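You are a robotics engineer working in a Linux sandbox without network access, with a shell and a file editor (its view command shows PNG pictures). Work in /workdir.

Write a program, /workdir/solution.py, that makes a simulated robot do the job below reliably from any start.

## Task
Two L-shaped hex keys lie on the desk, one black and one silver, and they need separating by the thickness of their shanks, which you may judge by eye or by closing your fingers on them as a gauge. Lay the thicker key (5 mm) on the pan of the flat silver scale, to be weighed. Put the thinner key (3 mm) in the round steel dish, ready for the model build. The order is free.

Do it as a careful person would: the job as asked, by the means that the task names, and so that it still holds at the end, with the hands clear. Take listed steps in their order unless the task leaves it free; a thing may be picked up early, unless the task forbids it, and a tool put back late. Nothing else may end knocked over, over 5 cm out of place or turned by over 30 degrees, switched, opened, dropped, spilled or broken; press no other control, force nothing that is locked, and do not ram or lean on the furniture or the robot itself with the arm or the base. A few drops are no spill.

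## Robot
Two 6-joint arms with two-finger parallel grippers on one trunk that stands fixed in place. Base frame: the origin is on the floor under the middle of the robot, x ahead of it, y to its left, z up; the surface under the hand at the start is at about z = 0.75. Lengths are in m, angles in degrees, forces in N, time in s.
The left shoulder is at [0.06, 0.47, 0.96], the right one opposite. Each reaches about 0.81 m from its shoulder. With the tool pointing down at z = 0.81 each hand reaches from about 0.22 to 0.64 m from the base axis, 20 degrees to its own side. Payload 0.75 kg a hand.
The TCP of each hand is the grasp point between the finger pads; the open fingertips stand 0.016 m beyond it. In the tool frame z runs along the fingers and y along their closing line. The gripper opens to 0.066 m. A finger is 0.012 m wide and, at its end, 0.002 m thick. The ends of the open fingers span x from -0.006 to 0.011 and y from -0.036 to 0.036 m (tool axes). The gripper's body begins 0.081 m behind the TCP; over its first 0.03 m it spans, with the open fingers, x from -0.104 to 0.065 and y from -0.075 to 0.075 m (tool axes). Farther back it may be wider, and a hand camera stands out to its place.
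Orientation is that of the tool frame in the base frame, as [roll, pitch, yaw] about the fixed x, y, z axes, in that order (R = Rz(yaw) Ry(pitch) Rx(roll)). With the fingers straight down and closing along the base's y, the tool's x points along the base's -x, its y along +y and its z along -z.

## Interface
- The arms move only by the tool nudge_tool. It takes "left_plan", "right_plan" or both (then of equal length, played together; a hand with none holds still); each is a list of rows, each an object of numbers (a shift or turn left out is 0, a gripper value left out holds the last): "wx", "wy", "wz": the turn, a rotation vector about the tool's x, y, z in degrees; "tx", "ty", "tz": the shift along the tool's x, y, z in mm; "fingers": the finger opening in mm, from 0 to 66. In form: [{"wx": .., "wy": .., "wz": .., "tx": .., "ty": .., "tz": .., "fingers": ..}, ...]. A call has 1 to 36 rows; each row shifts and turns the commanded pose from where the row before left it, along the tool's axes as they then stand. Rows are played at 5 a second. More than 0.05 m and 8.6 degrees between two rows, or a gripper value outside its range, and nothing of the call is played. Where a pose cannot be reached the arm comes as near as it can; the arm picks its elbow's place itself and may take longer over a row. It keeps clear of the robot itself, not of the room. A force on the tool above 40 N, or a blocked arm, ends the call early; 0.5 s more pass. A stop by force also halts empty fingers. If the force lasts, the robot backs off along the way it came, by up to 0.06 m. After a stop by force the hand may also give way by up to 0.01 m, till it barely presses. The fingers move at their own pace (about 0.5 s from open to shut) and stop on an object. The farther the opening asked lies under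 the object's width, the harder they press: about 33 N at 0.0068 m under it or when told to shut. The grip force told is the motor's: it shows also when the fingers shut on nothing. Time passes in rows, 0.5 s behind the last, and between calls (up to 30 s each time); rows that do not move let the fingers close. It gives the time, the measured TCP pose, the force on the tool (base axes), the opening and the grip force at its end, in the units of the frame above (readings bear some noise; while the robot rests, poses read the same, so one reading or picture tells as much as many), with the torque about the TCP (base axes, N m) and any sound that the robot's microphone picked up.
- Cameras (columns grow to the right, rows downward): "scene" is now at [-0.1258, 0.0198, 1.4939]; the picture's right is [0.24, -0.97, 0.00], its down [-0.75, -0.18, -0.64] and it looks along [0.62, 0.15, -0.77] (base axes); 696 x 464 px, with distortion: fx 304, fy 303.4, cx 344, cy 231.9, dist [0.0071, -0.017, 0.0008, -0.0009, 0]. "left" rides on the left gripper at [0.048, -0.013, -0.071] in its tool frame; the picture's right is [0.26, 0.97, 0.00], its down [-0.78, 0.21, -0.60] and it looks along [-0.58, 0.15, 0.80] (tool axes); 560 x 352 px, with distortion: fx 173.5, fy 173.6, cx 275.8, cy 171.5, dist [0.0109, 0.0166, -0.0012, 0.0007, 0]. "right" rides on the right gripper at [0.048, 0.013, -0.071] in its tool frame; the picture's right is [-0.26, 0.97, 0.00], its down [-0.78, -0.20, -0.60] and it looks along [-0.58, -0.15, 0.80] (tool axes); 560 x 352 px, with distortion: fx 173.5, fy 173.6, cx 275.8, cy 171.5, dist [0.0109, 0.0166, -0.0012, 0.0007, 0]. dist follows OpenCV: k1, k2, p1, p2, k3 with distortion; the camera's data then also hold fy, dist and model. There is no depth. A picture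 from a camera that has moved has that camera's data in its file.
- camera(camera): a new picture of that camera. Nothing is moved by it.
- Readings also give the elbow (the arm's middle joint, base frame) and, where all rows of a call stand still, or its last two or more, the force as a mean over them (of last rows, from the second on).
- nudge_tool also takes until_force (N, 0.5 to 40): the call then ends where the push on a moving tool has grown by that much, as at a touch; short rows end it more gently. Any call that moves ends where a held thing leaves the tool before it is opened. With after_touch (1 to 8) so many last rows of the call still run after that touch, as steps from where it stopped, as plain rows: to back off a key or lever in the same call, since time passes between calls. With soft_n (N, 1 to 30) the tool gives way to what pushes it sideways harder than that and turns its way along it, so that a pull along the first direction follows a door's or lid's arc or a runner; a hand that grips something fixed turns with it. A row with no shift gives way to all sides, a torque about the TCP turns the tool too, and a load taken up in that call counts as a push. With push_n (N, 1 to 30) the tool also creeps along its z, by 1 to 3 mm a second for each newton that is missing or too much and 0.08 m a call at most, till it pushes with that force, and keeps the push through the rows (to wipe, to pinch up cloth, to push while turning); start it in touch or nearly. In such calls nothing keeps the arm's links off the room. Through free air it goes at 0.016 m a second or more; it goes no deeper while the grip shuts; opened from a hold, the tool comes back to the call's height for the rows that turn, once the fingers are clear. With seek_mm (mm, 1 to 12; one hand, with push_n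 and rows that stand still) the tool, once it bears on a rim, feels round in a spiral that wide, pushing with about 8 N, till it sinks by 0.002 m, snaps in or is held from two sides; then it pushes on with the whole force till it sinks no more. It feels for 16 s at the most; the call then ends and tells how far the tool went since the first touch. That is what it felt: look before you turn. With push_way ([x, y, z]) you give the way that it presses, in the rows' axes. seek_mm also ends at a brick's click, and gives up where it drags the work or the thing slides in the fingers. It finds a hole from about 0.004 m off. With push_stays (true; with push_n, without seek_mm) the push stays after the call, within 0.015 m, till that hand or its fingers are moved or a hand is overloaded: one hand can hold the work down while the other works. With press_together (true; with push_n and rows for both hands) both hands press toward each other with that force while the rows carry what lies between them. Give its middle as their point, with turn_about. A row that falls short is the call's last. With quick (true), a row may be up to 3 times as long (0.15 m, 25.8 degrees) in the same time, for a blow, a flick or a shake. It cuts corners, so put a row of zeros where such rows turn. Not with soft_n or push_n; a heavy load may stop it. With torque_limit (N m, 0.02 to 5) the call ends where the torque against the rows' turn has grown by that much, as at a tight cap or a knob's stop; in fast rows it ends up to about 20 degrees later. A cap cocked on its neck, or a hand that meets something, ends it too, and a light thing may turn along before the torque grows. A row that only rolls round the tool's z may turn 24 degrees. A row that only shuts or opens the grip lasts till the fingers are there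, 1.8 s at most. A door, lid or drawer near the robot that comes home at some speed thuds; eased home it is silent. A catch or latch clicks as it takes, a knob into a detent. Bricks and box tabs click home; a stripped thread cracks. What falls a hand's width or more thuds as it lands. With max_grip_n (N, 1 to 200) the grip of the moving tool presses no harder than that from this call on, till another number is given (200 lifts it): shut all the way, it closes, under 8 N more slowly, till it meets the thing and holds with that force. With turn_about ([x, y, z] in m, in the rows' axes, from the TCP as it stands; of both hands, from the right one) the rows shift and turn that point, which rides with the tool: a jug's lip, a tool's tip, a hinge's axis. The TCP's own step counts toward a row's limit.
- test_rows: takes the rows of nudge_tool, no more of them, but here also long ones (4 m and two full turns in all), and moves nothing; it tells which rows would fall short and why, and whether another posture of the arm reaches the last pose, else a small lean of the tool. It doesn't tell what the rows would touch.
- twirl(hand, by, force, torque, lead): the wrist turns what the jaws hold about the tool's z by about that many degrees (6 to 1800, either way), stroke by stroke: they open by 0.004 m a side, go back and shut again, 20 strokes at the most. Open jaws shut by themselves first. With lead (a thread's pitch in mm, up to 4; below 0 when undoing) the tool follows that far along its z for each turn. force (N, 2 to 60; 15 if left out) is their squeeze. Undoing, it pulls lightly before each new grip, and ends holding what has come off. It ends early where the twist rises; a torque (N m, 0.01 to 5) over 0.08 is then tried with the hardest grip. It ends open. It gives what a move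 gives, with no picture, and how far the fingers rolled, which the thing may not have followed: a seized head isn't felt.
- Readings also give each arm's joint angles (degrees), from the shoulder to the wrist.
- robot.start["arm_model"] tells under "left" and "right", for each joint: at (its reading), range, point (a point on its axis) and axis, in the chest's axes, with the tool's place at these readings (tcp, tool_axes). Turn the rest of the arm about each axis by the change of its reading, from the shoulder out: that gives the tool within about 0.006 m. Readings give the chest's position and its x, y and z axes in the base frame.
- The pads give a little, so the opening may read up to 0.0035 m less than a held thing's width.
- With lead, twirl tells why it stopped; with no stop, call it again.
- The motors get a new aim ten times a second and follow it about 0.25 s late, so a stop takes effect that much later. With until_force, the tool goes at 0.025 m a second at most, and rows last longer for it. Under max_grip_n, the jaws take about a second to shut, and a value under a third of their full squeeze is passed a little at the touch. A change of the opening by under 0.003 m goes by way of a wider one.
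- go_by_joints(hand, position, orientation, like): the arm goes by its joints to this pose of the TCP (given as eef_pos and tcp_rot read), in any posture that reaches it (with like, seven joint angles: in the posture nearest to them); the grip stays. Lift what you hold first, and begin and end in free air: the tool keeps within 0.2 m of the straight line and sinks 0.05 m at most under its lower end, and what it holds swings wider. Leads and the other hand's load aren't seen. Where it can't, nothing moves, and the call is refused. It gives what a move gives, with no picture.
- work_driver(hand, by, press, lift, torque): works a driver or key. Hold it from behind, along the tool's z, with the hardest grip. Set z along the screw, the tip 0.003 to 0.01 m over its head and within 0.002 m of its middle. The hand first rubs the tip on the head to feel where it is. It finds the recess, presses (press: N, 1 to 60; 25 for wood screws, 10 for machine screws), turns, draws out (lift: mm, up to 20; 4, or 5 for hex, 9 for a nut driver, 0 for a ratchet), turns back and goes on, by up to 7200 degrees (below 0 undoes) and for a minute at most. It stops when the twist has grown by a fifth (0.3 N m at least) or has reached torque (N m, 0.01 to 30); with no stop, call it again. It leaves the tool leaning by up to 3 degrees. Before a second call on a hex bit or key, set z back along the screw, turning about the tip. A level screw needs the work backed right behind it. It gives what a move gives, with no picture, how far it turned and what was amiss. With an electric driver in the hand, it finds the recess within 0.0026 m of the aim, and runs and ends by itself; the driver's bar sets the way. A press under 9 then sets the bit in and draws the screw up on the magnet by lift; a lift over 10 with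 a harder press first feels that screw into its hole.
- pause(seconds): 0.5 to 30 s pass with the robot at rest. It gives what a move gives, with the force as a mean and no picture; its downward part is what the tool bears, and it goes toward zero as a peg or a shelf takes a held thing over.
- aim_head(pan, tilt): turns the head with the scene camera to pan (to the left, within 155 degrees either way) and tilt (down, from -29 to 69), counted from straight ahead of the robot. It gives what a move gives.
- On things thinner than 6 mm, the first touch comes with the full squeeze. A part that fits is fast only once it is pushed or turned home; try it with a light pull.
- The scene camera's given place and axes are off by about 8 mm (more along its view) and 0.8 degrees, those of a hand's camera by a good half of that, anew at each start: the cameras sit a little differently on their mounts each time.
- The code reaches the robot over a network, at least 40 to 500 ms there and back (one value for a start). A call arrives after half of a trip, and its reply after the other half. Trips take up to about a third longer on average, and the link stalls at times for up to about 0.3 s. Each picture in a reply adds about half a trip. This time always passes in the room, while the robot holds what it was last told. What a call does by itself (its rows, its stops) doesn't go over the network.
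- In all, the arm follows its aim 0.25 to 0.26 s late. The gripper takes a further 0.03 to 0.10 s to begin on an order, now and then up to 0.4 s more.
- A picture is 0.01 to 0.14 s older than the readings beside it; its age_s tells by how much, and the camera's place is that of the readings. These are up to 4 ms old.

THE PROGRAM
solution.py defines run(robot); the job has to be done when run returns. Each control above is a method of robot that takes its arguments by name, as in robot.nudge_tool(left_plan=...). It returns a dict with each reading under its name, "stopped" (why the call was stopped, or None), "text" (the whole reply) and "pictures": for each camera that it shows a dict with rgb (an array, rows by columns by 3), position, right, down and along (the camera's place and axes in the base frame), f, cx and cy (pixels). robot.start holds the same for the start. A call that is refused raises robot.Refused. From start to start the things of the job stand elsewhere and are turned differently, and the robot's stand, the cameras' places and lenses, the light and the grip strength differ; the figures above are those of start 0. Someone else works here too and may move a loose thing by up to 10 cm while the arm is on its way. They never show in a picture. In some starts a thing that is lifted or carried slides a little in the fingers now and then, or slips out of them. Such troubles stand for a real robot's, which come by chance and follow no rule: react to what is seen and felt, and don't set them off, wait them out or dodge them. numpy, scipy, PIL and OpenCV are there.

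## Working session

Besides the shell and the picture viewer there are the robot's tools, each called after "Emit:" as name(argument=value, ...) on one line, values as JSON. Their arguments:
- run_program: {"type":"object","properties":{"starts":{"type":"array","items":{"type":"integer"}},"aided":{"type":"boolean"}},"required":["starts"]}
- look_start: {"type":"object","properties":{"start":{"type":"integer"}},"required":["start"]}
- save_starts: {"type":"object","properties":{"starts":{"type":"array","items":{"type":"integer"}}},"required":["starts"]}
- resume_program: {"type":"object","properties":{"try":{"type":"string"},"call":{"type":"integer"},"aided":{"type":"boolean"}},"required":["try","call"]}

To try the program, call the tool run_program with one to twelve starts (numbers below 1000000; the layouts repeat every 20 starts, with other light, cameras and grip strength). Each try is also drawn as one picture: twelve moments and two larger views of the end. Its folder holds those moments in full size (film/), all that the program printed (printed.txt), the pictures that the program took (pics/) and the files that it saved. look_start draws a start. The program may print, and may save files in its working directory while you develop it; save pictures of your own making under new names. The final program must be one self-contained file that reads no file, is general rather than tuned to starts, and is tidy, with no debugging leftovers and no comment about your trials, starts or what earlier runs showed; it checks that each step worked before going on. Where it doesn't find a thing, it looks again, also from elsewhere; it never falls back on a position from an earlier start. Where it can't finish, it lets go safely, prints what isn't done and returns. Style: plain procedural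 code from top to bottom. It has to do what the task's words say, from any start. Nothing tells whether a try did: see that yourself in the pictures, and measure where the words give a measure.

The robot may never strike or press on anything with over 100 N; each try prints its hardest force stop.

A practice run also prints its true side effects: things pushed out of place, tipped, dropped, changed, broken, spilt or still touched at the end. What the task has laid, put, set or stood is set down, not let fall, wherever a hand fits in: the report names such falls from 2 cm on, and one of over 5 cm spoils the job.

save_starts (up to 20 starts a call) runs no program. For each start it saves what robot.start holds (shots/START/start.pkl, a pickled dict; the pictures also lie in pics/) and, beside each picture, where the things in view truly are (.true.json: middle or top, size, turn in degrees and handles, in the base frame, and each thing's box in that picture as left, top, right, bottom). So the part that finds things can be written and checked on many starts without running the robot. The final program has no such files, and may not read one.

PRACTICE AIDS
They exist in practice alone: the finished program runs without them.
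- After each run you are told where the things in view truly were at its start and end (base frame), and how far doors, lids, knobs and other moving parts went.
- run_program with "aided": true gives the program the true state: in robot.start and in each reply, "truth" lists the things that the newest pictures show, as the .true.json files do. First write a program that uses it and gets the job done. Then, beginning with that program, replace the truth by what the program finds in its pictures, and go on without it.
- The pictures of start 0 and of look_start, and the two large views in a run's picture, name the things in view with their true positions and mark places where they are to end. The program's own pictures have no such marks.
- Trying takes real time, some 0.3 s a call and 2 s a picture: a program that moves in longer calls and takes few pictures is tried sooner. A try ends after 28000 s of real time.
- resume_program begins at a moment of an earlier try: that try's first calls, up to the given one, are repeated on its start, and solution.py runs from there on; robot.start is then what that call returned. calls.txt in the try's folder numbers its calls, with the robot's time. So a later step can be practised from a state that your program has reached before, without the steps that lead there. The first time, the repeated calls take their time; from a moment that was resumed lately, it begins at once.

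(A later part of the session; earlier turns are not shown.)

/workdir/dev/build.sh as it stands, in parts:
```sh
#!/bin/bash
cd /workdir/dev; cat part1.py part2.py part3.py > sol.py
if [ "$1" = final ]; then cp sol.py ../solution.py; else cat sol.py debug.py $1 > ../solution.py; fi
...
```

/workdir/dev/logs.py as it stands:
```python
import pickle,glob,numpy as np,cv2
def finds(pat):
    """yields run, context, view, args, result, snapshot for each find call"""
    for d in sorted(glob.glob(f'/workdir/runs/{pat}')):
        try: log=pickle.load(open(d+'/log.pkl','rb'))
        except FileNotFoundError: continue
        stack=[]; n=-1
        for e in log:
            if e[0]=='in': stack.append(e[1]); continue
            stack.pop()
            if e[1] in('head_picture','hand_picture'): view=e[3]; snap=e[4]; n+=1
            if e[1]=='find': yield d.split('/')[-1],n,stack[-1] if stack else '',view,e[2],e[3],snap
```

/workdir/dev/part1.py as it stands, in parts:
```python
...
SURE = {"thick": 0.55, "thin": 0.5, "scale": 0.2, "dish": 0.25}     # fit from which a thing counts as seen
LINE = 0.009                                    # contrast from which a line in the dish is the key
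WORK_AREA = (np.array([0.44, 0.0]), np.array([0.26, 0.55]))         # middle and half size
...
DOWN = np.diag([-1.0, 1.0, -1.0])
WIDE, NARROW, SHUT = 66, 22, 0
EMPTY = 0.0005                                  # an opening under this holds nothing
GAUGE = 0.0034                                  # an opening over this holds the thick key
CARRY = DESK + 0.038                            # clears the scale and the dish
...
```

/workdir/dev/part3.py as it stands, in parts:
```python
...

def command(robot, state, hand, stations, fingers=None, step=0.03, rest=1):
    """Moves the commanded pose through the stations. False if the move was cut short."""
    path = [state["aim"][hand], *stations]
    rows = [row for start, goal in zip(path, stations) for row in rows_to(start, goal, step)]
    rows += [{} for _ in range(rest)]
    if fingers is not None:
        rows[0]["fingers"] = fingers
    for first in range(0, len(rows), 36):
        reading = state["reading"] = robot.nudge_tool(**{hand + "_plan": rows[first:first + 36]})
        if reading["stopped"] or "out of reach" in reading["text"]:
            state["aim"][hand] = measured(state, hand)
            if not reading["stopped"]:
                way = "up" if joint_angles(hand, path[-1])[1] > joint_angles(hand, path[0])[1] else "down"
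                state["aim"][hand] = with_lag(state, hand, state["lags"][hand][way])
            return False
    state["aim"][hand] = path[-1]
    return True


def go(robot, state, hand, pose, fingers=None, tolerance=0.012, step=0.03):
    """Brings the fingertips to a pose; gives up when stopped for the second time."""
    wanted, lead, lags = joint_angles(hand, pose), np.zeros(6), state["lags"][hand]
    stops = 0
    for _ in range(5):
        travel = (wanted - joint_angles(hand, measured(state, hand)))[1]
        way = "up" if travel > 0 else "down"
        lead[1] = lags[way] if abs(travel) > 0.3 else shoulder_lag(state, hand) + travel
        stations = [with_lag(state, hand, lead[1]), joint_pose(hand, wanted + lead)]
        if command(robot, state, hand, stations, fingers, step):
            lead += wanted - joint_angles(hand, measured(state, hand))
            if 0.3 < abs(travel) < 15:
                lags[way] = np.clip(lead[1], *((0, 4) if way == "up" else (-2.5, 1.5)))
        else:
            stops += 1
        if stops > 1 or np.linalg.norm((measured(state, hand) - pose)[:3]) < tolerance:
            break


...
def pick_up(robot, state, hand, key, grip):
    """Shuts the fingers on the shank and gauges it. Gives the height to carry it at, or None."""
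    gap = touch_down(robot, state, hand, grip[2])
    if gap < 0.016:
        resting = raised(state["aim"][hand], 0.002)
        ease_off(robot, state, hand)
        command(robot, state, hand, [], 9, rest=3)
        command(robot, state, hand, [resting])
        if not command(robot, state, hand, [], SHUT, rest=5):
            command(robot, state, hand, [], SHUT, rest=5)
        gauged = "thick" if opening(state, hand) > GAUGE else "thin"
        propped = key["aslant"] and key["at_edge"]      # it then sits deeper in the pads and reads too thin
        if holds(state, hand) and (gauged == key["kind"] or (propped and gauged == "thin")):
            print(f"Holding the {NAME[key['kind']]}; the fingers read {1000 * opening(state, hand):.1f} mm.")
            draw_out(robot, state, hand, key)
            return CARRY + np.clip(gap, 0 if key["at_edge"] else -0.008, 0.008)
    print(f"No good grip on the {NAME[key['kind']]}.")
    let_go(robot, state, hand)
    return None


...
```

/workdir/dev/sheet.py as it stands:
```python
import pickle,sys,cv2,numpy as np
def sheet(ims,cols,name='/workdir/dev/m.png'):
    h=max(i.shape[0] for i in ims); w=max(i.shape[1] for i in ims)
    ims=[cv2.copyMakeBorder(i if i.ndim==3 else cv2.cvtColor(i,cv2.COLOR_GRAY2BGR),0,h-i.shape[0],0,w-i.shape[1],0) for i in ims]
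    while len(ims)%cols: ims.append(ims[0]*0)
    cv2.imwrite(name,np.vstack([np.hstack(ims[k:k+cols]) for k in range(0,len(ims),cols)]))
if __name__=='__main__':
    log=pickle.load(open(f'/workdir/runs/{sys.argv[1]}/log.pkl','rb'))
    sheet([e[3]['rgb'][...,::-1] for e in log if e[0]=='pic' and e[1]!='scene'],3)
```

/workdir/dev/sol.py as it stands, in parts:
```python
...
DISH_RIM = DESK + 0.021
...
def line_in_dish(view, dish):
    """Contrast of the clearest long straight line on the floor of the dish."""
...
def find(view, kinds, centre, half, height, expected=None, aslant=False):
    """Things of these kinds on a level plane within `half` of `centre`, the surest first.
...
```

Emit:
resume_program(try="018_start1010", call=64)

```text
start 1010: the program ran to its end; ended at 87 s after 1 calls; force stops 1, the hardest at 48 N; side effects: none; picture: runs/022_start1010/film.png
truly, at the start (base frame, m): 5 mm black hex key middle [0.326, -0.023, 0.752], turned -90.0 degrees; parts scale pan top [0.479, -0.239, 0.768], turned -135.0 degrees; 3 mm silver hex key middle [0.257, -0.279, 0.751], turned -51.0 degrees; steel parts dish middle [0.262, -0.432, 0.76], turned -179.0 degrees; parts scale tare button middle [0.367, -0.204, 0.769], slid to -0.0 (shut 0.0, open 0.002); steel washer middle [0.288, -0.429, 0.755], turned -139.0 degrees; steel washer middle [0.284, -0.45, 0.755], turned -180.0 degrees; parts scale middle [0.467, -0.226, 0.759], turned -135.0 degrees; gearbox cover middle [0.429, -0.544, 0.761], turned 131.0 degrees; drive shaft middle [0.204, -0.614, 0.753], turned -139.0 degrees; drive shaft middle [0.219, -0.629, 0.753], turned -129.0 degrees; model rear wing middle [0.276, -0.7, 0.781], turned -51.0 degrees; right suspension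 arm middle [0.644, -0.476, 0.779], turned to -0.0 degrees (shut 0.0, open 22.0); small screwdriver middle [0.707, -0.121, 0.758], turned -38.0 degrees
truly, at the end (base frame, m): 5 mm black hex key middle [0.482, -0.238, 0.77], turned -113.0 degrees; parts scale pan top [0.479, -0.239, 0.768], turned -135.0 degrees; 3 mm silver hex key middle [0.257, -0.279, 0.751], turned -51.0 degrees; steel parts dish middle [0.262, -0.432, 0.76], turned -179.0 degrees; parts scale tare button middle [0.367, -0.204, 0.769], slid to -0.0 (shut 0.0, open 0.002); parts scale middle [0.466, -0.226, 0.759], turned -135.0 degrees; gearbox cover middle [0.429, -0.544, 0.761], turned 131.0 degrees; drive shaft middle [0.219, -0.629, 0.753], turned -129.0 degrees; model rear wing middle [0.276, -0.7, 0.781], turned -51.0 degrees
truly, parts that move: parts scale tare button slides from 0 (shut) to 2 (open) mm: -0 at the start, -0 to -0 on the way, -0 at the end; right suspension arm turns from 0 (shut) to 22 (open) degrees: -0 at the start, -0 to -0 on the way, -0 at the end
None
['time_s: 87.0', 'right_eef_pos: [0.2448, -0.2753, 0.7703]', 'right_tcp_rot: [178.3, 12.1, -59.9]', 'right_wrist_force: [-8.0, -10.2, 22.6]', 'right_ft_torque: [-0.47, 0.3, 0.2]', 'right_gripper_width: 0.0142', 'right_gripper_force: 3.5', 'right_joint angles: [37.4, 14.7, 0.0, 139.2, 26.1, 28.7, -106.1]', 'right_elbow: [0.1661, -0.389, 1.235]', "right joints allow a turn about the tool's z of: [280.0, -70.0]", 'stops so far: 1, the hardest at 48 N']
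```

Emit:
resume_program(try="018_start1010", call=65)

```text
start 1010: the program ran to its end; ended at 88 s after 1 calls; force stops 2, the hardest at 66 N; side effects: big hex key is still touched; picture: runs/023_start1010/film.png
truly, at the start (base frame, m): 5 mm black hex key middle [0.326, -0.023, 0.752], turned -90.0 degrees; parts scale pan top [0.479, -0.239, 0.768], turned -135.0 degrees; 3 mm silver hex key middle [0.257, -0.279, 0.751], turned -51.0 degrees; steel parts dish middle [0.262, -0.432, 0.76], turned -179.0 degrees; parts scale tare button middle [0.367, -0.204, 0.769], slid to -0.0 (shut 0.0, open 0.002); steel washer middle [0.288, -0.429, 0.755], turned -139.0 degrees; steel washer middle [0.284, -0.45, 0.755], turned -180.0 degrees; parts scale middle [0.467, -0.226, 0.759], turned -135.0 degrees; gearbox cover middle [0.429, -0.544, 0.761], turned 131.0 degrees; drive shaft middle [0.204, -0.614, 0.753], turned -139.0 degrees; drive shaft middle [0.219, -0.629, 0.753], turned -129.0 degrees; model rear wing middle [0.276, -0.7, 0.781], turned -51.0 degrees; right suspension arm middle [0.644, -0.476, 0.779], turned to -0.0 degrees (shut 0.0, open 22.0); small screwdriver middle [0.707, -0.121, 0.758], turned -38.0 degrees
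truly, at the end (base frame, m): 5 mm black hex key middle [0.482, -0.238, 0.77], turned -113.0 degrees; parts scale pan top [0.479, -0.239, 0.768], turned -135.0 degrees; 3 mm silver hex key middle [0.255, -0.28, 0.752], turned -50.0 degrees; steel parts dish middle [0.262, -0.432, 0.76], turned -179.0 degrees; parts scale tare button middle [0.367, -0.204, 0.769], slid to -0.0 (shut 0.0, open 0.002); parts scale middle [0.466, -0.226, 0.759], turned -135.0 degrees; gearbox cover middle [0.429, -0.544, 0.761], turned 131.0 degrees; drive shaft middle [0.219, -0.629, 0.753], turned -129.0 degrees; model rear wing middle [0.276, -0.7, 0.781], turned -51.0 degrees
truly, parts that move: parts scale tare button slides from 0 (shut) to 2 (open) mm: -0 at the start, -0 to -0 on the way, -0 at the end; right suspension arm turns from 0 (shut) to 22 (open) degrees: -0 at the start, -0 to -0 on the way, -0 at the end
stopped in row 1 (right hand): the force on the tool passed its limit at 66 N (the readings are from after the stop); the commanded pose is now the measured one
['time_s: 87.9', 'right_eef_pos: [0.2452, -0.2739, 0.7732]', 'right_tcp_rot: [178.9, 11.9, -59.0]', 'right_wrist_force: [-5.8, -1.5, 5.5]', 'right_mean force: [-7.99, -11.28, 26.06]', 'right_ft_torque: [0.05, -0.33, 0.05]', 'right_gripper_width: 0.0079', 'right_gripper_force: 0.1', 'right_joint angles: [37.8, 14.0, 0.0, 139.2, 25.3, 28.8, -105.8]', 'right_elbow: [0.1632, -0.39, 1.2369]', "right joints allow a turn about the tool's z of: [280.0, -70.0]", 'stops so far: 2, the hardest at 66 N', 'stopped in row 1 (right hand): the force on the tool passed its limit at 66 N (the readings are from after the stop); the commanded pose is now the measured one']
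```

Emit:
resume_program(try="018_start1010", call=66)

```text
start 1010: the program ran to its end; ended at 90 s after 1 calls; force stops 2, the hardest at 66 N; side effects: big hex key is still touched; picture: runs/024_start1010/film.png
truly, at the start (base frame, m): 5 mm black hex key middle [0.326, -0.023, 0.752], turned -90.0 degrees; parts scale pan top [0.479, -0.239, 0.768], turned -135.0 degrees; 3 mm silver hex key middle [0.257, -0.279, 0.751], turned -51.0 degrees; steel parts dish middle [0.262, -0.432, 0.76], turned -179.0 degrees; parts scale tare button middle [0.367, -0.204, 0.769], slid to -0.0 (shut 0.0, open 0.002); steel washer middle [0.288, -0.429, 0.755], turned -139.0 degrees; steel washer middle [0.284, -0.45, 0.755], turned -180.0 degrees; parts scale middle [0.467, -0.226, 0.759], turned -135.0 degrees; gearbox cover middle [0.429, -0.544, 0.761], turned 131.0 degrees; drive shaft middle [0.204, -0.614, 0.753], turned -139.0 degrees; drive shaft middle [0.219, -0.629, 0.753], turned -129.0 degrees; model rear wing middle [0.276, -0.7, 0.781], turned -51.0 degrees; right suspension arm middle [0.644, -0.476, 0.779], turned to -0.0 degrees (shut 0.0, open 22.0); small screwdriver middle [0.707, -0.121, 0.758], turned -38.0 degrees
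truly, at the end (base frame, m): 5 mm black hex key middle [0.482, -0.238, 0.77], turned -113.0 degrees; parts scale pan top [0.479, -0.239, 0.768], turned -135.0 degrees; 3 mm silver hex key middle [0.259, -0.277, 0.752], turned -50.0 degrees; steel parts dish middle [0.262, -0.432, 0.76], turned -179.0 degrees; parts scale tare button middle [0.367, -0.204, 0.769], slid to -0.0 (shut 0.0, open 0.002); parts scale middle [0.466, -0.226, 0.759], turned -135.0 degrees; gearbox cover middle [0.429, -0.544, 0.761], turned 131.0 degrees; drive shaft middle [0.219, -0.629, 0.753], turned -129.0 degrees; model rear wing middle [0.276, -0.7, 0.781], turned -51.0 degrees
truly, parts that move: parts scale tare button slides from 0 (shut) to 2 (open) mm: -0 at the start, -0 to -0 on the way, -0 at the end; right suspension arm turns from 0 (shut) to 22 (open) degrees: -0 at the start, -0 to -0 on the way, -0 at the end
None
['time_s: 89.8', 'right_eef_pos: [0.2451, -0.2742, 0.7732]', 'right_tcp_rot: [178.7, 12.0, -59.7]', 'right_wrist_force: [-2.3, 0.1, 4.0]', 'right_mean force: [-2.53, -0.44, 4.02]', 'right_ft_torque: [0.06, -0.04, -0.03]', 'right_gripper_width: 0.0', 'right_gripper_force: 26.2', 'right_joint angles: [37.7, 14.0, 0.0, 139.2, 25.5, 28.9, -105.4]', 'right_elbow: [0.1632, -0.39, 1.2369]', "right joints allow a turn about the tool's z of: [280.0, -70.0]", 'stops so far: 2, the hardest at 66 N']
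```

```bash
cd /workdir/dev && python3 - <<'EOF'
import pickle,glob,re
tot=0
for f in sorted(glob.glob('/workdir/runs/*/log.pkl')):
    try: log=pickle.load(open(f,'rb'))
    except Exception as e: continue
    tot+=1
    st=[]
    try:
      for e in log:
        if e[0]=='in': st.append(e[1]); continue
        if e[0]!='out': continue
        st.pop()
        if e[1]=='command' and e[4] and e[4]['stopped'] and 'force' in e[4]['stopped']:
            print(f.split('/')[-2],st[-2:],e[2][2:],re.findall(r'at (\d+) N',e[4]['stopped']),[round(float(x),3) for x in e[4]['meas'][e[2][0]]])
    except Exception as ex: print(f,ex)
print(tot)
EOF
cd /workdir && cat > solution.py <<'EOF'
def show(r):
    print(r["time_s"], r["stopped"], r["right_eef_pos"], r["right_tcp_rot"], r["right_wrist_force"], r["right_gripper_width"], r["right_gripper_force"])
def run(robot):
    show(robot.start)
    for w in (18.5, 15, 11.5, 8, 4.5, 1, 0):
        show(robot.nudge_tool(right_plan=[{"fingers": w}]))
    show(robot.nudge_tool(right_plan=[{},{},{}]))
    show(robot.nudge_tool(right_plan=[{"tz": -10}]*3+[{}]))
    robot.camera(camera="right")
EOF
```

```text
005_start5 ['deliver', 'pick_up'] [0] ['40'] [0.469, -0.265, 0.75, -12.799, 0.381, 0.324]
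007_start21 ['deliver', 'pick_up'] [9] ['40'] [0.284, 0.104, 0.75, -129.6, -0.449, 0.242]
007_start21 ['deliver', 'pick_up'] [9] ['40'] [0.303, 0.091, 0.751, -131.298, -0.253, 0.621]
007_start21 ['deliver', 'pick_up'] [9] ['42'] [0.317, 0.125, 0.75, -121.299, -0.409, 0.483]
007_start24 ['pick_up', 'touch_down'] [] ['47'] [0.253, 0.317, 0.75, 28.1, 0.182, -0.129]
007_start33 ['deliver', 'pick_up'] [0] ['40'] [0.365, 0.195, 0.749, 3.597, -0.449, 0.773]
007_start36 ['deliver', 'pick_up'] [9] ['40'] [0.336, 0.175, 0.75, -113.9, -0.03, -0.315]
007_start38 ['deliver', 'pick_up'] [9] ['40'] [0.317, 0.221, 0.75, 45.099, -0.779, 0.635]
009_start30 ['set_down', 'touch_down'] [] ['47'] [0.255, -0.427, 0.756, 111.778, -6.603, 6.629]
019_start1050 ['deliver', 'pick_up'] [0] ['40'] [0.246, -0.274, 0.753, 120.848, -6.182, 6.676]
68
```

Emit:
resume_program(try="018_start1010", call=62)

```text
start 1010: the program ran to its end; ended at 95 s after 10 calls; force stops 0; side effects: big hex key is still touched; picture: runs/025_start1010/film.png
truly, at the start (base frame, m): 5 mm black hex key middle [0.326, -0.023, 0.752], turned -90.0 degrees; parts scale pan top [0.479, -0.239, 0.768], turned -135.0 degrees; 3 mm silver hex key middle [0.257, -0.279, 0.751], turned -51.0 degrees; steel parts dish middle [0.262, -0.432, 0.76], turned -179.0 degrees; parts scale tare button middle [0.367, -0.204, 0.769], slid to -0.0 (shut 0.0, open 0.002); steel washer middle [0.288, -0.429, 0.755], turned -139.0 degrees; steel washer middle [0.284, -0.45, 0.755], turned -180.0 degrees; parts scale middle [0.467, -0.226, 0.759], turned -135.0 degrees; gearbox cover middle [0.429, -0.544, 0.761], turned 131.0 degrees; drive shaft middle [0.204, -0.614, 0.753], turned -139.0 degrees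; drive shaft middle [0.219, -0.629, 0.753], turned -129.0 degrees; model rear wing middle [0.276, -0.7, 0.781], turned -51.0 degrees; right suspension arm middle [0.644, -0.476, 0.779], turned to -0.0 degrees (shut 0.0, open 22.0); small screwdriver middle [0.707, -0.121, 0.758], turned -38.0 degrees
truly, at the end (base frame, m): 5 mm black hex key middle [0.482, -0.238, 0.77], turned -113.0 degrees; parts scale pan top [0.479, -0.239, 0.768], turned -135.0 degrees; 3 mm silver hex key middle [0.262, -0.283, 0.778], turned -50.0 degrees; steel parts dish middle [0.262, -0.432, 0.76], turned -179.0 degrees; parts scale tare button middle [0.367, -0.204, 0.769], slid to -0.0 (shut 0.0, open 0.002); parts scale middle [0.466, -0.226, 0.759], turned -135.0 degrees; gearbox cover middle [0.429, -0.544, 0.761], turned 131.0 degrees; drive shaft middle [0.219, -0.629, 0.753], turned -129.0 degrees; model rear wing middle [0.276, -0.7, 0.781], turned -51.0 degrees; right suspension arm middle [0.644, -0.476, 0.779], turned to -0.0 degrees (shut 0.0, open 22.0)
truly, parts that move: parts scale tare button slides from 0 (shut) to 2 (open) mm: -0 at the start, -0 to -0 on the way, -0 at the end; right suspension arm turns from 0 (shut) to 22 (open) degrees: -0 at the start, -0 to -0 on the way, -0 at the end
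85.0 None [0.2475, -0.2742, 0.7703] [178.6, 11.9, -59.9] [-0.3, -7.0, 12.6] 0.0228 4.5
85.9 None [0.2465, -0.2751, 0.7704] [178.5, 12.1, -59.8] [-4.6, -8.9, 13.7] 0.0197 6.1
87.2 None [0.2454, -0.276, 0.7706] [178.3, 12.1, -59.9] [-2.9, -7.4, 16.2] 0.017 8.3
88.1 None [0.2446, -0.2765, 0.7705] [178.1, 12.1, -59.9] [-4.6, -9.1, 14.4] 0.013 6.5
89.0 None [0.2448, -0.2763, 0.7704] [178.1, 12.1, -60.1] [-3.4, -10.4, 14.6] 0.0096 5.7
90.1 None [0.2483, -0.2736, 0.7709] [179.0, 12.1, -60.1] [-6.1, -6.9, 5.1] 0.0046 0.0
91.2 None [0.2488, -0.2731, 0.771] [179.2, 12.0, -60.0] [-0.8, -6.2, 8.2] 0.0017 33.1
92.2 None [0.2491, -0.2731, 0.7711] [179.2, 12.0, -60.0] [-2.9, -4.7, 7.1] 0.0019 33.4
93.5 None [0.2494, -0.2728, 0.7711] [179.3, 12.0, -60.0] [-1.2, -4.5, 6.1] 0.0019 33.4
95.0 None [0.2478, -0.2794, 0.7934] [178.3, 11.8, -60.0] [-2.7, -0.6, -10.4] 0.0019 33.2
```

```bash
cd /workdir && cat > solution.py <<'EOF'
def show(r):
    print(r["time_s"], r["stopped"], r["right_eef_pos"], r["right_tcp_rot"], r["right_wrist_force"], r["right_gripper_width"], r["right_gripper_force"])
def run(robot):
    show(robot.start)
    show(robot.nudge_tool(right_plan=[{"fingers": w} for w in (18.7, 15.4, 12.2, 9)]+[{}]))
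    show(robot.nudge_tool(right_plan=[{"tz": 2}, {}]))
    show(robot.nudge_tool(right_plan=[{"fingers": w} for w in (5.8, 0)]+[{}]*3))
    show(robot.nudge_tool(right_plan=[{"tz": -10}]*3+[{}]))
    robot.camera(camera="right")
EOF
```

```text
(no output)
```

Emit:
resume_program(try="018_start1010", call=62)

```text
start 1010: the program ran to its end; ended at 90 s after 5 calls; force stops 1, the hardest at 50 N; side effects: big hex key is still touched; picture: runs/026_start1010/film.png
truly, at the start (base frame, m): 5 mm black hex key middle [0.326, -0.023, 0.752], turned -90.0 degrees; parts scale pan top [0.479, -0.239, 0.768], turned -135.0 degrees; 3 mm silver hex key middle [0.257, -0.279, 0.751], turned -51.0 degrees; steel parts dish middle [0.262, -0.432, 0.76], turned -179.0 degrees; parts scale tare button middle [0.367, -0.204, 0.769], slid to -0.0 (shut 0.0, open 0.002); steel washer middle [0.288, -0.429, 0.755], turned -139.0 degrees; steel washer middle [0.284, -0.45, 0.755], turned -180.0 degrees; parts scale middle [0.467, -0.226, 0.759], turned -135.0 degrees; gearbox cover middle [0.429, -0.544, 0.761], turned 131.0 degrees; drive shaft middle [0.204, -0.614, 0.753], turned -139.0 degrees; drive shaft middle [0.219, -0.629, 0.753], turned -129.0 degrees; model rear wing middle [0.276, -0.7, 0.781], turned -51.0 degrees; right suspension arm middle [0.644, -0.476, 0.779], turned to -0.0 degrees (shut 0.0, open 22.0); small screwdriver middle [0.707, -0.121, 0.758], turned -38.0 degrees
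truly, at the end (base frame, m): 5 mm black hex key middle [0.482, -0.238, 0.77], turned -113.0 degrees; parts scale pan top [0.479, -0.239, 0.768], turned -135.0 degrees; 3 mm silver hex key middle [0.26, -0.276, 0.751], turned -50.0 degrees; steel parts dish middle [0.262, -0.432, 0.76], turned -179.0 degrees; parts scale tare button middle [0.367, -0.204, 0.769], slid to -0.0 (shut 0.0, open 0.002); parts scale middle [0.466, -0.226, 0.759], turned -135.0 degrees; gearbox cover middle [0.429, -0.544, 0.761], turned 131.0 degrees; drive shaft middle [0.219, -0.629, 0.753], turned -129.0 degrees; model rear wing middle [0.276, -0.7, 0.781], turned -51.0 degrees; right suspension arm middle [0.644, -0.476, 0.779], turned to -0.0 degrees (shut 0.0, open 22.0)
truly, parts that move: parts scale tare button slides from 0 (shut) to 2 (open) mm: -0 at the start, -0 to -0 on the way, -0 at the end; right suspension arm turns from 0 (shut) to 22 (open) degrees: -0 at the start, -0 to -0 on the way, -0 at the end
85.0 None [0.2475, -0.2742, 0.7703] [178.6, 11.9, -59.9] [-0.3, -7.0, 12.6] 0.0228 4.5
86.9 None [0.2491, -0.2732, 0.7707] [179.3, 11.9, -59.8] [-2.7, -3.9, 1.1] 0.0091 0.1
88.0 None [0.249, -0.2724, 0.7704] [179.4, 11.9, -59.8] [-4.0, -5.2, 7.2] 0.0091 0.4
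89.0 stopped in row 2 (right hand): the force on the tool passed its limit at 50 N (the readings are from after the stop); the commanded pose is now the measured one [0.2472, -0.2735, 0.7708] [179.2, 11.9, -59.5] [-1.4, 1.2, -0.4] 0.0029 1.3
90.1 stopped in row 2 (right hand): the held thing left the tool; the commanded pose is now the measured one [0.247, -0.2744, 0.7725] [178.9, 12.2, -59.8] [-2.5, -2.6, 5.7] 0.0022 1.4
```

```bash
cd /workdir && cat > solution.py <<'EOF'
def show(r):
    print(r["time_s"], r["stopped"], r["right_eef_pos"], r["right_tcp_rot"], r["right_wrist_force"], r["right_gripper_width"], r["right_gripper_force"])
def run(robot):
    show(robot.start)
    show(robot.nudge_tool(right_plan=[{"fingers": w} for w in (18.7, 15.4, 12.2, 9)]+[{}]))
    show(robot.nudge_tool(right_plan=[{"tz": 2}, {}]))
    show(robot.nudge_tool(right_plan=[{"fingers": w} for w in (5.8, 2.6)]+[{}]))
    show(robot.nudge_tool(right_plan=[{"fingers": 0}]+[{}]*2))
    show(robot.nudge_tool(right_plan=[{"tz": -10}]*3+[{}]))
EOF
```

```text
(no output)
```

Emit:
resume_program(try="018_start1010", call=62)

```text
start 1010: the program ran to its end; ended at 92 s after 5 calls; force stops 0; side effects: big hex key is still touched; picture: runs/027_start1010/film.png
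truly, at the start (base frame, m): 5 mm black hex key middle [0.326, -0.023, 0.752], turned -90.0 degrees; parts scale pan top [0.479, -0.239, 0.768], turned -135.0 degrees; 3 mm silver hex key middle [0.257, -0.279, 0.751], turned -51.0 degrees; steel parts dish middle [0.262, -0.432, 0.76], turned -179.0 degrees; parts scale tare button middle [0.367, -0.204, 0.769], slid to -0.0 (shut 0.0, open 0.002); steel washer middle [0.288, -0.429, 0.755], turned -139.0 degrees; steel washer middle [0.284, -0.45, 0.755], turned -180.0 degrees; parts scale middle [0.467, -0.226, 0.759], turned -135.0 degrees; gearbox cover middle [0.429, -0.544, 0.761], turned 131.0 degrees; drive shaft middle [0.204, -0.614, 0.753], turned -139.0 degrees; drive shaft middle [0.219, -0.629, 0.753], turned -129.0 degrees; model rear wing middle [0.276, -0.7, 0.781], turned -51.0 degrees; right suspension arm middle [0.644, -0.476, 0.779], turned to -0.0 degrees (shut 0.0, open 22.0); small screwdriver middle [0.707, -0.121, 0.758], turned -38.0 degrees
truly, at the end (base frame, m): 5 mm black hex key middle [0.482, -0.238, 0.77], turned -113.0 degrees; parts scale pan top [0.479, -0.239, 0.768], turned -135.0 degrees; 3 mm silver hex key middle [0.262, -0.283, 0.777], turned -50.0 degrees; steel parts dish middle [0.262, -0.432, 0.76], turned -179.0 degrees; parts scale tare button middle [0.367, -0.204, 0.769], slid to -0.0 (shut 0.0, open 0.002); parts scale middle [0.466, -0.226, 0.759], turned -135.0 degrees; gearbox cover middle [0.429, -0.544, 0.761], turned 131.0 degrees; drive shaft middle [0.219, -0.629, 0.753], turned -129.0 degrees; model rear wing middle [0.276, -0.7, 0.781], turned -51.0 degrees; right suspension arm middle [0.644, -0.476, 0.779], turned to -0.0 degrees (shut 0.0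, open 22.0)
truly, parts that move: parts scale tare button slides from 0 (shut) to 2 (open) mm: -0 at the start, -0 to -0 on the way, -0 at the end; right suspension arm turns from 0 (shut) to 22 (open) degrees: -0 at the start, -0 to -0 on the way, -0 at the end
85.0 None [0.2475, -0.2742, 0.7703] [178.6, 11.9, -59.9] [-0.3, -7.0, 12.6] 0.0228 4.5
86.9 None [0.2491, -0.2732, 0.7707] [179.3, 11.9, -59.8] [-2.7, -3.9, 1.1] 0.0091 0.1
88.0 None [0.249, -0.2724, 0.7704] [179.4, 11.9, -59.8] [-4.0, -5.2, 7.2] 0.0091 0.4
89.3 None [0.2468, -0.2743, 0.7702] [178.8, 12.0, -59.8] [-5.4, -8.6, 17.4] 0.0041 6.5
90.6 None [0.2478, -0.2734, 0.7704] [179.0, 12.0, -59.7] [-8.6, -8.7, 9.6] 0.0019 32.8
92.1 None [0.2481, -0.2795, 0.7916] [178.0, 11.7, -59.8] [-2.8, -0.5, -11.2] 0.0019 33.0
```

```bash
cd /workdir && cat > solution.py <<'EOF'
def show(r):
    print(r["time_s"], r["stopped"], r["right_eef_pos"], r["right_tcp_rot"], r["right_wrist_force"], r["right_gripper_width"], r["right_gripper_force"])
def run(robot):
    show(robot.start)
    show(robot.nudge_tool(right_plan=[{"fingers": 0}, {}], max_grip_n=14))
    show(robot.nudge_tool(right_plan=[{}, {}], max_grip_n=200))
    show(robot.nudge_tool(right_plan=[{"tz": -10}]*3+[{}]))
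EOF
```

```text
(no output)
```

Emit:
resume_program(try="018_start1010", call=62)

```text
start 1010: the program ran to its end; ended at 91 s after 3 calls; force stops 0; side effects: big hex key is still touched; picture: runs/028_start1010/film.png
truly, at the start (base frame, m): 5 mm black hex key middle [0.326, -0.023, 0.752], turned -90.0 degrees; parts scale pan top [0.479, -0.239, 0.768], turned -135.0 degrees; 3 mm silver hex key middle [0.257, -0.279, 0.751], turned -51.0 degrees; steel parts dish middle [0.262, -0.432, 0.76], turned -179.0 degrees; parts scale tare button middle [0.367, -0.204, 0.769], slid to -0.0 (shut 0.0, open 0.002); steel washer middle [0.288, -0.429, 0.755], turned -139.0 degrees; steel washer middle [0.284, -0.45, 0.755], turned -180.0 degrees; parts scale middle [0.467, -0.226, 0.759], turned -135.0 degrees; gearbox cover middle [0.429, -0.544, 0.761], turned 131.0 degrees; drive shaft middle [0.204, -0.614, 0.753], turned -139.0 degrees; drive shaft middle [0.219, -0.629, 0.753], turned -129.0 degrees; model rear wing middle [0.276, -0.7, 0.781], turned -51.0 degrees; right suspension arm middle [0.644, -0.476, 0.779], turned to -0.0 degrees (shut 0.0, open 22.0); small screwdriver middle [0.707, -0.121, 0.758], turned -38.0 degrees
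truly, at the end (base frame, m): 5 mm black hex key middle [0.482, -0.238, 0.77], turned -113.0 degrees; parts scale pan top [0.479, -0.239, 0.768], turned -135.0 degrees; 3 mm silver hex key middle [0.263, -0.282, 0.776], turned -50.0 degrees; steel parts dish middle [0.262, -0.432, 0.76], turned -179.0 degrees; parts scale tare button middle [0.367, -0.204, 0.769], slid to -0.0 (shut 0.0, open 0.002); parts scale middle [0.466, -0.226, 0.759], turned -135.0 degrees; gearbox cover middle [0.429, -0.544, 0.761], turned 131.0 degrees; drive shaft middle [0.219, -0.629, 0.753], turned -129.0 degrees; model rear wing middle [0.276, -0.7, 0.781], turned -51.0 degrees; right suspension arm middle [0.644, -0.476, 0.779], turned to -0.0 degrees (shut 0.0, open 22.0)
truly, parts that move: parts scale tare button slides from 0 (shut) to 2 (open) mm: -0 at the start, -0 to -0 on the way, -0 at the end; right suspension arm turns from 0 (shut) to 22 (open) degrees: -0 at the start, -0 to -0 on the way, -0 at the end
85.0 None [0.2475, -0.2742, 0.7703] [178.6, 11.9, -59.9] [-0.3, -7.0, 12.6] 0.0228 4.5
88.3 None [0.2484, -0.2734, 0.771] [179.1, 12.0, -60.1] [-6.4, -5.4, 4.6] 0.0024 12.5
89.4 None [0.2487, -0.2732, 0.7711] [179.1, 12.0, -60.1] [-5.8, -4.7, 5.3] 0.0024 11.9
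90.9 None [0.2482, -0.2791, 0.794] [178.1, 11.8, -60.0] [-2.9, 0.5, -10.9] 0.0024 12.2
```

```bash
cd /workdir/dev && cat t_dishpic.py | head -40; cat ../runs/018_start1019/printed.txt; ls ../runs/018_start1019/pics | grep png | tr '\n' ' '; python3 - <<'EOF'
import pickle,glob
for f in sorted(glob.glob('/workdir/runs/01*/log.pkl')):
    log=pickle.load(open(f,'rb'))
    v=[round(float(e[3]),4) for e in log if e[0]=='out' and e[1]=='line_in_dish']
    if v: print(f.split('/')[-2],v,end=' | ')
EOF
cat t_dish4.py; cat mk_dish.py
```

```text
import sys
from sol import *
from logs import finds
from sheet import sheet
ims=[]
for run,n,ctx,view,args,out,snap in finds(sys.argv[1]):
    if args[0]==('dish',) and not view['far'] and ctx!='lay' and out:
        d=out[0]
        xs=np.arange(-0.06,0.06,0.0005)
        x,y=np.meshgrid(d['at'][0]+xs,d['at'][1]+xs)
        px=project(view,np.stack([x,y,np.full_like(x,DISH_FLOOR+0.002)],-1))
        im=cv2.remap(np.ascontiguousarray(view['rgb'][...,::-1]),px,None,cv2.INTER_CUBIC)
        cv2.putText(im,f"{run[-7:]} {n} {line_in_dish(view,d):.3f}",(2,14),0,0.45,(0,0,255),1)
        ims.append(im)
sheet(ims,6)
Holding the thick key; the fingers read 4.8 mm.
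Holding the thin key; the fingers read 2.1 mm.
The thin key is not to be seen.
Done: the thick key to the scale.
Done: the thin key to the dish.
000_left.png 000_right.png 000_scene.png 005_scene.png 007_left.png 010_left.png 014_left.png 036_scene.png 058_scene.png 060_right.png 063_right.png 065_right.png 069_right.png 088_right.png 109_scene.png 111_scene.png 113_right.png 117_scene.png 119_scene.png 121_right.png 123_right.png 126_right.png 129_left.png 132_left.png 134_left.png 136_left.png 139_left.png 141_left.png 143_left.png 146_left.png 148_left.png 150_left.png 154_right.png 156_right.png 160_left.png 162_left.png 165_right.png 168_right.png 171_scene.png 173_scene.png 175_right.png 010_start40 [0.0396] | 010_start43 [0.0636] | 010_start46 [0.0993] | 010_start47 [0.0692] | 010_start48 [0.0622, 0.0424] | 010_start49 [0.0313] | 010_start51 [0.0392, 0.0631, 0.0416, 0.0479, 0.0324, 0.0395, 0.0385, 0.0388, 0.0413, 0.0404, 0.0492] | 010_start52 [0.0636] | 014_start62 [0.0274] | 014_start64 [0.0267] | 014_start67 [0.0475] | 014_start73 [0.0392] | 014_start74 [0.0902] | 014_start75 [0.1163] | 014_start76 [0.0383] | 014_start77 [0.0586] | 014_start78 [0.0315] | 014_start79 [0.0533, 0.0403] | 015_start81 [0.0039, 0.0442] | 015_start82 [0.0406] | 015_start83 [0.0174, 0.0103, 0.092] | 015_start84 [0.018] | 016_start85 [0.0152, 0.0135] | 016_start87 [0.0179, 0.0193, 0.0144] | 016_start89 [0.0035, 0.0027, 0.0024, 0.0346] | 016_start94 [0.0027, 0.0022, 0.0027, 0.0512] | 019_start1010 [0.0315] | 019_start1019 [0.0746] | 019_start1030 [0.0126] | 019_start1050 [0.0336] | import pickle,time
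from sol import *
D=pickle.load(open('dish.pkl','rb'))
def measure(light, s1, s2, half, pct, box):
    detail = cv2.GaussianBlur(light, (0, 0), s1) - cv2.GaussianBlur(light, (0, 0), s2)
    along, across = np.meshgrid(np.arange(-half, half+1), np.arange(-24, 24.1, 0.5))
    best = 0
    for angle, shift in itertools.product(range(0, 180, 2), (-8, 0, 8)):
        lines = cv2.blur(sample(detail, 60 + (along + shift)[..., None] * unit(angle) + across[..., None] * unit(angle + 90)),(box,1))
        low, high = np.percentile(lines, (pct, 100-pct), axis=1)
        best = max(best, low.max(), -high.min())
    return best
IN=[o for o in D if o['dist']<0.015]; OUT=[o for o in D if 0.05<o['dist']<1]; RIM=[o for o in D if 0.015<o['dist']<0.05 or o['dist']>1]
from multiprocessing import Pool
def job(p):
    a=sorted(measure(o['light'],*p) for o in IN); b=sorted(measure(o['light'],*p) for o in OUT); c=[measure(o['light'],*p) for o in RIM]
    return f"{p} ratio {a[0]/b[-1]:.2f} in {np.round(a[:4],4)} out {np.round(b[-3:],4)} rim {np.round(c,3)}"
if __name__=='__main__':
    cv2.setNumThreads(1)
    ps=[(0.7,s2,half,pct,box) for s2 in (1.5,2.0) for half,pct in ((22,20),(24,25),(26,25),(26,33),(28,33)) for box in (1,4)]
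    with Pool(2) as P:
        for r in P.imap(job,ps): print(r,flush=True)
import pickle
from sol import *
from logs import finds
out_=[]; cnt={}
for g in ('004*','005*','006*','007*','008*','009*','010*','011*','012*','013*','014*','015*'):
  try:
    for run,n,ctx,view,args,out,snap in finds(g):
        if args[0]==('dish',) and not view['far'] and ctx!='lay' and out and snap.get('truth'):
            k=[o for o in snap['truth'] if o['name'].startswith('3 mm')]; d=[o for o in snap['truth'] if o['name'].startswith('steel parts')]
            if not d: continue
            dist=distance(k[0]['centre'],d[0]['centre']) if k else 9
            z=k[0]['centre'][2] if k else 0
            key=(run,round(dist,2)); cnt[key]=cnt.get(key,0)+1
            if cnt[key]>3: continue
            light=top_view(view,out[0]['at'],(0.06,0.06),0.001,DISH_FLOOR+0.002)[0]
            out_.append(dict(run=run,n=n,dist=dist,z=z,light=light,old=line_in_dish(view,out[0])))
  except Exception as e: print(g,repr(e))
pickle.dump(out_,open('dish.pkl','wb'))
for o in sorted(out_,key=lambda o:o['old']): print(o['run'],o['n'],f"{o['dist']:.3f} {o['z']:.3f} {o['old']:.4f}")
```

```bash
cd /workdir/dev && cat ../runs/018_start1019/pics/113_right.json | head -c 900; echo; cat > t_line.py <<'EOF'
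import json,glob,sys,pickle
from sol import *
from sheet import sheet
def load(f):
    j=json.load(open(f[:-4]+'.json'))
    v={k:(np.array(x) if isinstance(x,list) else x) for k,x in j.items()}
    v['rgb']=cv2.imread(f)[...,::-1].copy(); v['far']=False; v['free']=np.ones(v['rgb'].shape[:2],np.uint8)
    return v
if __name__=='__main__':
  for n in (60,113,175):
    v=load(f'/workdir/runs/018_start1019/pics/{n:03d}_right.png')
    d=find(v,('dish',),np.array([0.525,-0.153]),0.1,DISH_RIM)[0]
    print(n,d['score'],line_in_dish(v,d))
  D=pickle.load(open('dish.pkl','rb'))
  print(sorted(round(float(o['old']),4) for o in D if 0.05<o['dist']<1)[-8:],len(D))
EOF
python3 t_line.py; cat logs.py
```

```text
{"position": [0.4729, -0.1862, 0.9777], "right": [-0.3083, 0.9511, 0.0169], "down": [0.7489, 0.2317, 0.621], "along": [0.5866, 0.2042, -0.7837], "f": 173.5, "cx": 275.8, "cy": 171.5, "fy": 173.6, "dist": [0.0109, 0.0166, -0.0012, 0.0007, 0], "model": "radial", "age_s": 0.131}
60 0.47270233573857673 0.003176161944866181
113 0.48696864910423737 0.008291060887277124
175 0.48664166092872596 0.00944682091474533
[0.0115, 0.0124, 0.0124, 0.0128, 0.0131, 0.0132, 0.018, 0.0193] 94
import pickle,glob,numpy as np,cv2
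def finds(pat):
    """yields run, context, view, args, result, snapshot for each find call"""
    for d in sorted(glob.glob(f'/workdir/runs/{pat}')):
        try: log=pickle.load(open(d+'/log.pkl','rb'))
        except FileNotFoundError: continue
        stack=[]; n=-1
        for e in log:
            if e[0]=='in': stack.append(e[1]); continue
            stack.pop()
            if e[1] in('head_picture','hand_picture'): view=e[3]; snap=e[4]; n+=1
            if e[1]=='find': yield d.split('/')[-1],n,stack[-1] if stack else '',view,e[2],e[3],snap
```

```bash
cd /workdir/dev && cat > t_line2.py <<'EOF'
import pickle,glob
from multiprocessing import Pool
from t_line import *
def job(d):
    cv2.setNumThreads(1)
    out=[]
    for f in sorted(glob.glob(d+'/pics/*_right.png')+glob.glob(d+'/pics/*_left.png')):
        v=load(f)
        if not 0.95<v['position'][2]<1.0: continue
        t=find(v,('dish',),v['position'][:2]+0.05*v['along'][:2]/np.linalg.norm(v['along'][:2]),0.05,DISH_RIM)
        if t and t[0]['score']>0.33: out.append(round(float(line_in_dish(v,t[0])),4))
    return d.split('/')[-1],out
if __name__=='__main__':
    ds=[d for p in ('007','009','010','014','017','018','019') for d in sorted(glob.glob(f'/workdir/runs/{p}_*'))]
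    with Pool(2) as P:
        R=P.map(job,ds)
    print('first',sorted(o[0] for d,o in R if o))
    print('last',sorted(o[-1] for d,o in R if len(o)>1))
    print([(d,o) for d,o in R if o and (o[0]>0.005 or o[-1]<0.013)])
EOF
time python3 t_line2.py
```

```text
first [0.0015, 0.0015, 0.0016, 0.0018, 0.0019, 0.0022, 0.0023, 0.0023, 0.0024, 0.0024, 0.0024, 0.0024, 0.0025, 0.0027, 0.0027, 0.0028, 0.0028, 0.0028, 0.0028, 0.0028, 0.0028, 0.0028, 0.003, 0.003, 0.0031, 0.0032, 0.0032, 0.0033, 0.0033, 0.0034, 0.0034, 0.0034, 0.0035, 0.0035, 0.0035, 0.0035, 0.0036, 0.0037, 0.0039, 0.004, 0.004, 0.0041, 0.0041, 0.0042, 0.0044, 0.0046, 0.0048, 0.0052, 0.0058, 0.0124, 0.0235]
last [0.0027, 0.0098, 0.0106, 0.0123, 0.0151, 0.0154, 0.0154, 0.016, 0.0174, 0.018, 0.0183, 0.0191, 0.0204, 0.0204, 0.0217, 0.0222, 0.0241, 0.025, 0.0258, 0.0264, 0.0269, 0.0275, 0.0278, 0.0292, 0.0295, 0.03, 0.0302, 0.0303, 0.0312, 0.032, 0.0325, 0.0326, 0.0344, 0.0355, 0.0371, 0.0408, 0.0421, 0.0431, 0.0457, 0.047, 0.0471, 0.0477, 0.0491, 0.0561, 0.059, 0.0609, 0.076, 0.0778]
[('007_start24', [0.0028]), ('007_start30', [0.0028, 0.003, 0.0026, 0.0026, 0.0032, 0.0023, 0.0027]), ('014_start73', [0.0124]), ('014_start76', [0.0058, 0.03]), ('017_start1003', [0.0052, 0.0258]), ('017_start1006', [0.0019, 0.0106]), ('018_start1013', [0.0235]), ('018_start1019', [0.0035, 0.0084, 0.0098]), ('019_start1030', [0.0042, 0.0123])]
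real	0m35.666s
user	0m54.557s
sys	0m3.182s
```

```bash
cd /workdir/dev && python3 - <<'EOF'
import re
def sub(f,a,b):
    s=open(f).read(); assert s.count(a)==1,(f,a,s.count(a)); open(f,'w').write(s.replace(a,b))
import glob
def where(a): 
    fs=[f for f in ('part1.py','part2.py','part3.py') if a in open(f).read()]; assert len(fs)==1,(a,fs); return fs[0]
def S(a,b): sub(where(a),a,b)
S('''WIDE, NARROW, SHUT = 66, 22, 0
''','''WIDE, NARROW, SHUT = 66, 22, 0
CLOSING = np.linspace(NARROW, SHUT, 8)[1:]      # in small steps, since fingertips on the desk may jam
''')
S('LINE = 0.009    ','LINE = 0.0075   ')
S('''def command(robot, state, hand, stations, fingers=None, step=0.03, rest=1):
    """Moves the commanded pose through the stations. False if the move was cut short."""''',
'''def command(robot, state, hand, stations, fingers=(), step=0.03, rest=1):
    """Moves the commanded pose through the stations and the fingers through their openings. False if cut short."""''')
S('''    if fingers is not None:
        rows[0]["fingers"] = fingers
''','''    for row, width in zip(rows, np.atleast_1d(fingers)):
        row["fingers"] = float(width)
''')
S('def go(robot, state, hand, pose, fingers=None,','def go(robot, state, hand, pose, fingers=(),')
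S('''        command(robot, state, hand, [], 9, rest=3)
        command(robot, state, hand, [resting])
        if not command(robot, state, hand, [], SHUT, rest=5):
''','''        command(robot, state, hand, [], CLOSING[:4], rest=5)
        command(robot, state, hand, [resting])
        if not command(robot, state, hand, [], CLOSING[4:], rest=6):
''')
EOF
cd /workdir && cat > solution.py <<'EOF'
import numpy as np
def show(r):
    print(r["time_s"], r["stopped"], r["right_eef_pos"], r["right_tcp_rot"], r["right_wrist_force"], r["right_gripper_width"], r["right_gripper_force"])
def run(robot):
    C = np.linspace(22, 0, 8)[1:]
    show(robot.start)
    show(robot.nudge_tool(right_plan=[{"fingers": float(w)} for w in C[:4]]+[{}]))
    show(robot.nudge_tool(right_plan=[{"tz": 3}, {}]))
    show(robot.nudge_tool(right_plan=[{"fingers": float(w)} for w in C[4:]]+[{}]*3))
    show(robot.nudge_tool(right_plan=[{"tz": -10}]*3+[{}]))
EOF
```

```text
(no output)
```

Emit:
resume_program(try="018_start1010", call=62)

```text
start 1010: the program ran to its end; ended at 92 s after 4 calls; force stops 1, the hardest at 59 N; side effects: none; picture: runs/029_start1010/film.png
truly, at the start (base frame, m): 5 mm black hex key middle [0.326, -0.023, 0.752], turned -90.0 degrees; parts scale pan top [0.479, -0.239, 0.768], turned -135.0 degrees; 3 mm silver hex key middle [0.257, -0.279, 0.751], turned -51.0 degrees; steel parts dish middle [0.262, -0.432, 0.76], turned -179.0 degrees; parts scale tare button middle [0.367, -0.204, 0.769], slid to -0.0 (shut 0.0, open 0.002); steel washer middle [0.288, -0.429, 0.755], turned -139.0 degrees; steel washer middle [0.284, -0.45, 0.755], turned -180.0 degrees; parts scale middle [0.467, -0.226, 0.759], turned -135.0 degrees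; gearbox cover middle [0.429, -0.544, 0.761], turned 131.0 degrees; drive shaft middle [0.204, -0.614, 0.753], turned -139.0 degrees; drive shaft middle [0.219, -0.629, 0.753], turned -129.0 degrees; model rear wing middle [0.276, -0.7, 0.781], turned -51.0 degrees; right suspension arm middle [0.644, -0.476, 0.779], turned to -0.0 degrees (shut 0.0, open 22.0); small screwdriver middle [0.707, -0.121, 0.758], turned -38.0 degrees
truly, at the end (base frame, m): 5 mm black hex key middle [0.482, -0.238, 0.77], turned -113.0 degrees; parts scale pan top [0.479, -0.239, 0.768], turned -135.0 degrees; 3 mm silver hex key middle [0.26, -0.275, 0.751], turned -51.0 degrees; steel parts dish middle [0.262, -0.432, 0.76], turned -179.0 degrees; parts scale tare button middle [0.367, -0.204, 0.769], slid to -0.0 (shut 0.0, open 0.002); parts scale middle [0.466, -0.226, 0.759], turned -135.0 degrees; gearbox cover middle [0.429, -0.544, 0.761], turned 131.0 degrees; drive shaft middle [0.219, -0.629, 0.753], turned -129.0 degrees; model rear wing middle [0.276, -0.7, 0.781], turned -51.0 degrees; right suspension arm middle [0.644, -0.476, 0.779], turned to -0.0 degrees (shut 0.0, open 22.0)
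truly, parts that move: parts scale tare button slides from 0 (shut) to 2 (open) mm: -0 at the start, -0 to -0 on the way, -0 at the end; right suspension arm turns from 0 (shut) to 22 (open) degrees: -0 at the start, -0 to -0 on the way, -0 at the end
85.0 None [0.2475, -0.2742, 0.7703] [178.6, 11.9, -59.9] [-0.3, -7.0, 12.6] 0.0228 4.5
87.2 None [0.2489, -0.2734, 0.7709] [179.1, 12.0, -60.0] [-1.9, -4.1, 2.2] 0.0101 0.1
88.3 None [0.2496, -0.2721, 0.7704] [179.5, 11.9, -59.9] [-2.0, -6.1, 10.4] 0.0103 0.8
90.3 stopped in row 3 (right hand): the force on the tool passed its limit at 59 N (the readings are from after the stop); the commanded pose is now the measured one [0.2476, -0.2724, 0.7733] [179.5, 12.0, -58.8] [-2.6, -0.8, 0.9] 0.0019 0.0
91.8 None [0.2459, -0.2815, 0.7952] [177.8, 12.1, -59.5] [-3.3, -0.9, -11.0] 0.0019 0.1
```

```bash
cd /workdir && cat > solution.py <<'EOF'
import numpy as np
def show(r):
    print(r["time_s"], r["stopped"], r["right_eef_pos"], r["right_tcp_rot"], r["right_wrist_force"], r["right_gripper_width"], r["right_gripper_force"])
def run(robot):
    C = np.linspace(22, 0, 8)[1:]
    show(robot.start)
    show(robot.nudge_tool(right_plan=[{"fingers": float(w)} for w in C[:4]]+[{}]))
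    show(robot.nudge_tool(right_plan=[{"tz": 3}, {}]))
    show(robot.nudge_tool(right_plan=[{"fingers": 0}, {}], max_grip_n=14))
    show(robot.nudge_tool(right_plan=[{"fingers": 0}, {}], max_grip_n=200))
    show(robot.nudge_tool(right_plan=[{"tz": -10}]*3+[{}]))
EOF
```

```text
(no output)
```

Emit:
resume_program(try="018_start1010", call=62)

```text
start 1010: the program ran to its end; ended at 93 s after 5 calls; force stops 1, the hardest at 40 N; side effects: none; picture: runs/030_start1010/film.png
truly, at the start (base frame, m): 5 mm black hex key middle [0.326, -0.023, 0.752], turned -90.0 degrees; parts scale pan top [0.479, -0.239, 0.768], turned -135.0 degrees; 3 mm silver hex key middle [0.257, -0.279, 0.751], turned -51.0 degrees; steel parts dish middle [0.262, -0.432, 0.76], turned -179.0 degrees; parts scale tare button middle [0.367, -0.204, 0.769], slid to -0.0 (shut 0.0, open 0.002); steel washer middle [0.288, -0.429, 0.755], turned -139.0 degrees; steel washer middle [0.284, -0.45, 0.755], turned -180.0 degrees; parts scale middle [0.467, -0.226, 0.759], turned -135.0 degrees; gearbox cover middle [0.429, -0.544, 0.761], turned 131.0 degrees; drive shaft middle [0.204, -0.614, 0.753], turned -139.0 degrees; drive shaft middle [0.219, -0.629, 0.753], turned -129.0 degrees; model rear wing middle [0.276, -0.7, 0.781], turned -51.0 degrees; right suspension arm middle [0.644, -0.476, 0.779], turned to -0.0 degrees (shut 0.0, open 22.0); small screwdriver middle [0.707, -0.121, 0.758], turned -38.0 degrees
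truly, at the end (base frame, m): 5 mm black hex key middle [0.482, -0.238, 0.77], turned -113.0 degrees; parts scale pan top [0.479, -0.239, 0.768], turned -135.0 degrees; 3 mm silver hex key middle [0.26, -0.274, 0.751], turned -48.0 degrees; steel parts dish middle [0.262, -0.432, 0.76], turned -179.0 degrees; parts scale tare button middle [0.367, -0.204, 0.769], slid to -0.0 (shut 0.0, open 0.002); parts scale middle [0.466, -0.226, 0.759], turned -135.0 degrees; gearbox cover middle [0.429, -0.544, 0.761], turned 131.0 degrees; drive shaft middle [0.219, -0.629, 0.753], turned -129.0 degrees; model rear wing middle [0.276, -0.7, 0.781], turned -51.0 degrees; right suspension arm middle [0.644, -0.476, 0.779], turned to -0.0 degrees (shut 0.0, open 22.0)
truly, parts that move: parts scale tare button slides from 0 (shut) to 2 (open) mm: -0 at the start, -0 to -0 on the way, -0 at the end; right suspension arm turns from 0 (shut) to 22 (open) degrees: -0 at the start, -0 to -0 on the way, -0 at the end
85.0 None [0.2475, -0.2742, 0.7703] [178.6, 11.9, -59.9] [-0.3, -7.0, 12.6] 0.0228 4.5
87.2 None [0.2489, -0.2734, 0.7709] [179.1, 12.0, -60.0] [-1.9, -4.1, 2.2] 0.0101 0.1
88.3 None [0.2496, -0.2721, 0.7704] [179.5, 11.9, -59.9] [-2.0, -6.1, 10.4] 0.0103 0.8
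89.4 stopped in row 1 (right hand): the force on the tool passed its limit at 40 N (the readings are from after the stop); the commanded pose is now the measured one [0.2476, -0.2724, 0.7701] [179.5, 11.5, -58.7] [-2.4, -0.7, -0.3] 0.0031 1.9
91.0 None [0.2483, -0.2716, 0.7731] [179.7, 12.0, -59.2] [-0.7, -1.3, 6.5] 0.0 25.5
92.5 None [0.2461, -0.2804, 0.7947] [178.0, 11.5, -59.7] [-2.2, -0.3, -10.3] 0.0 25.4
```

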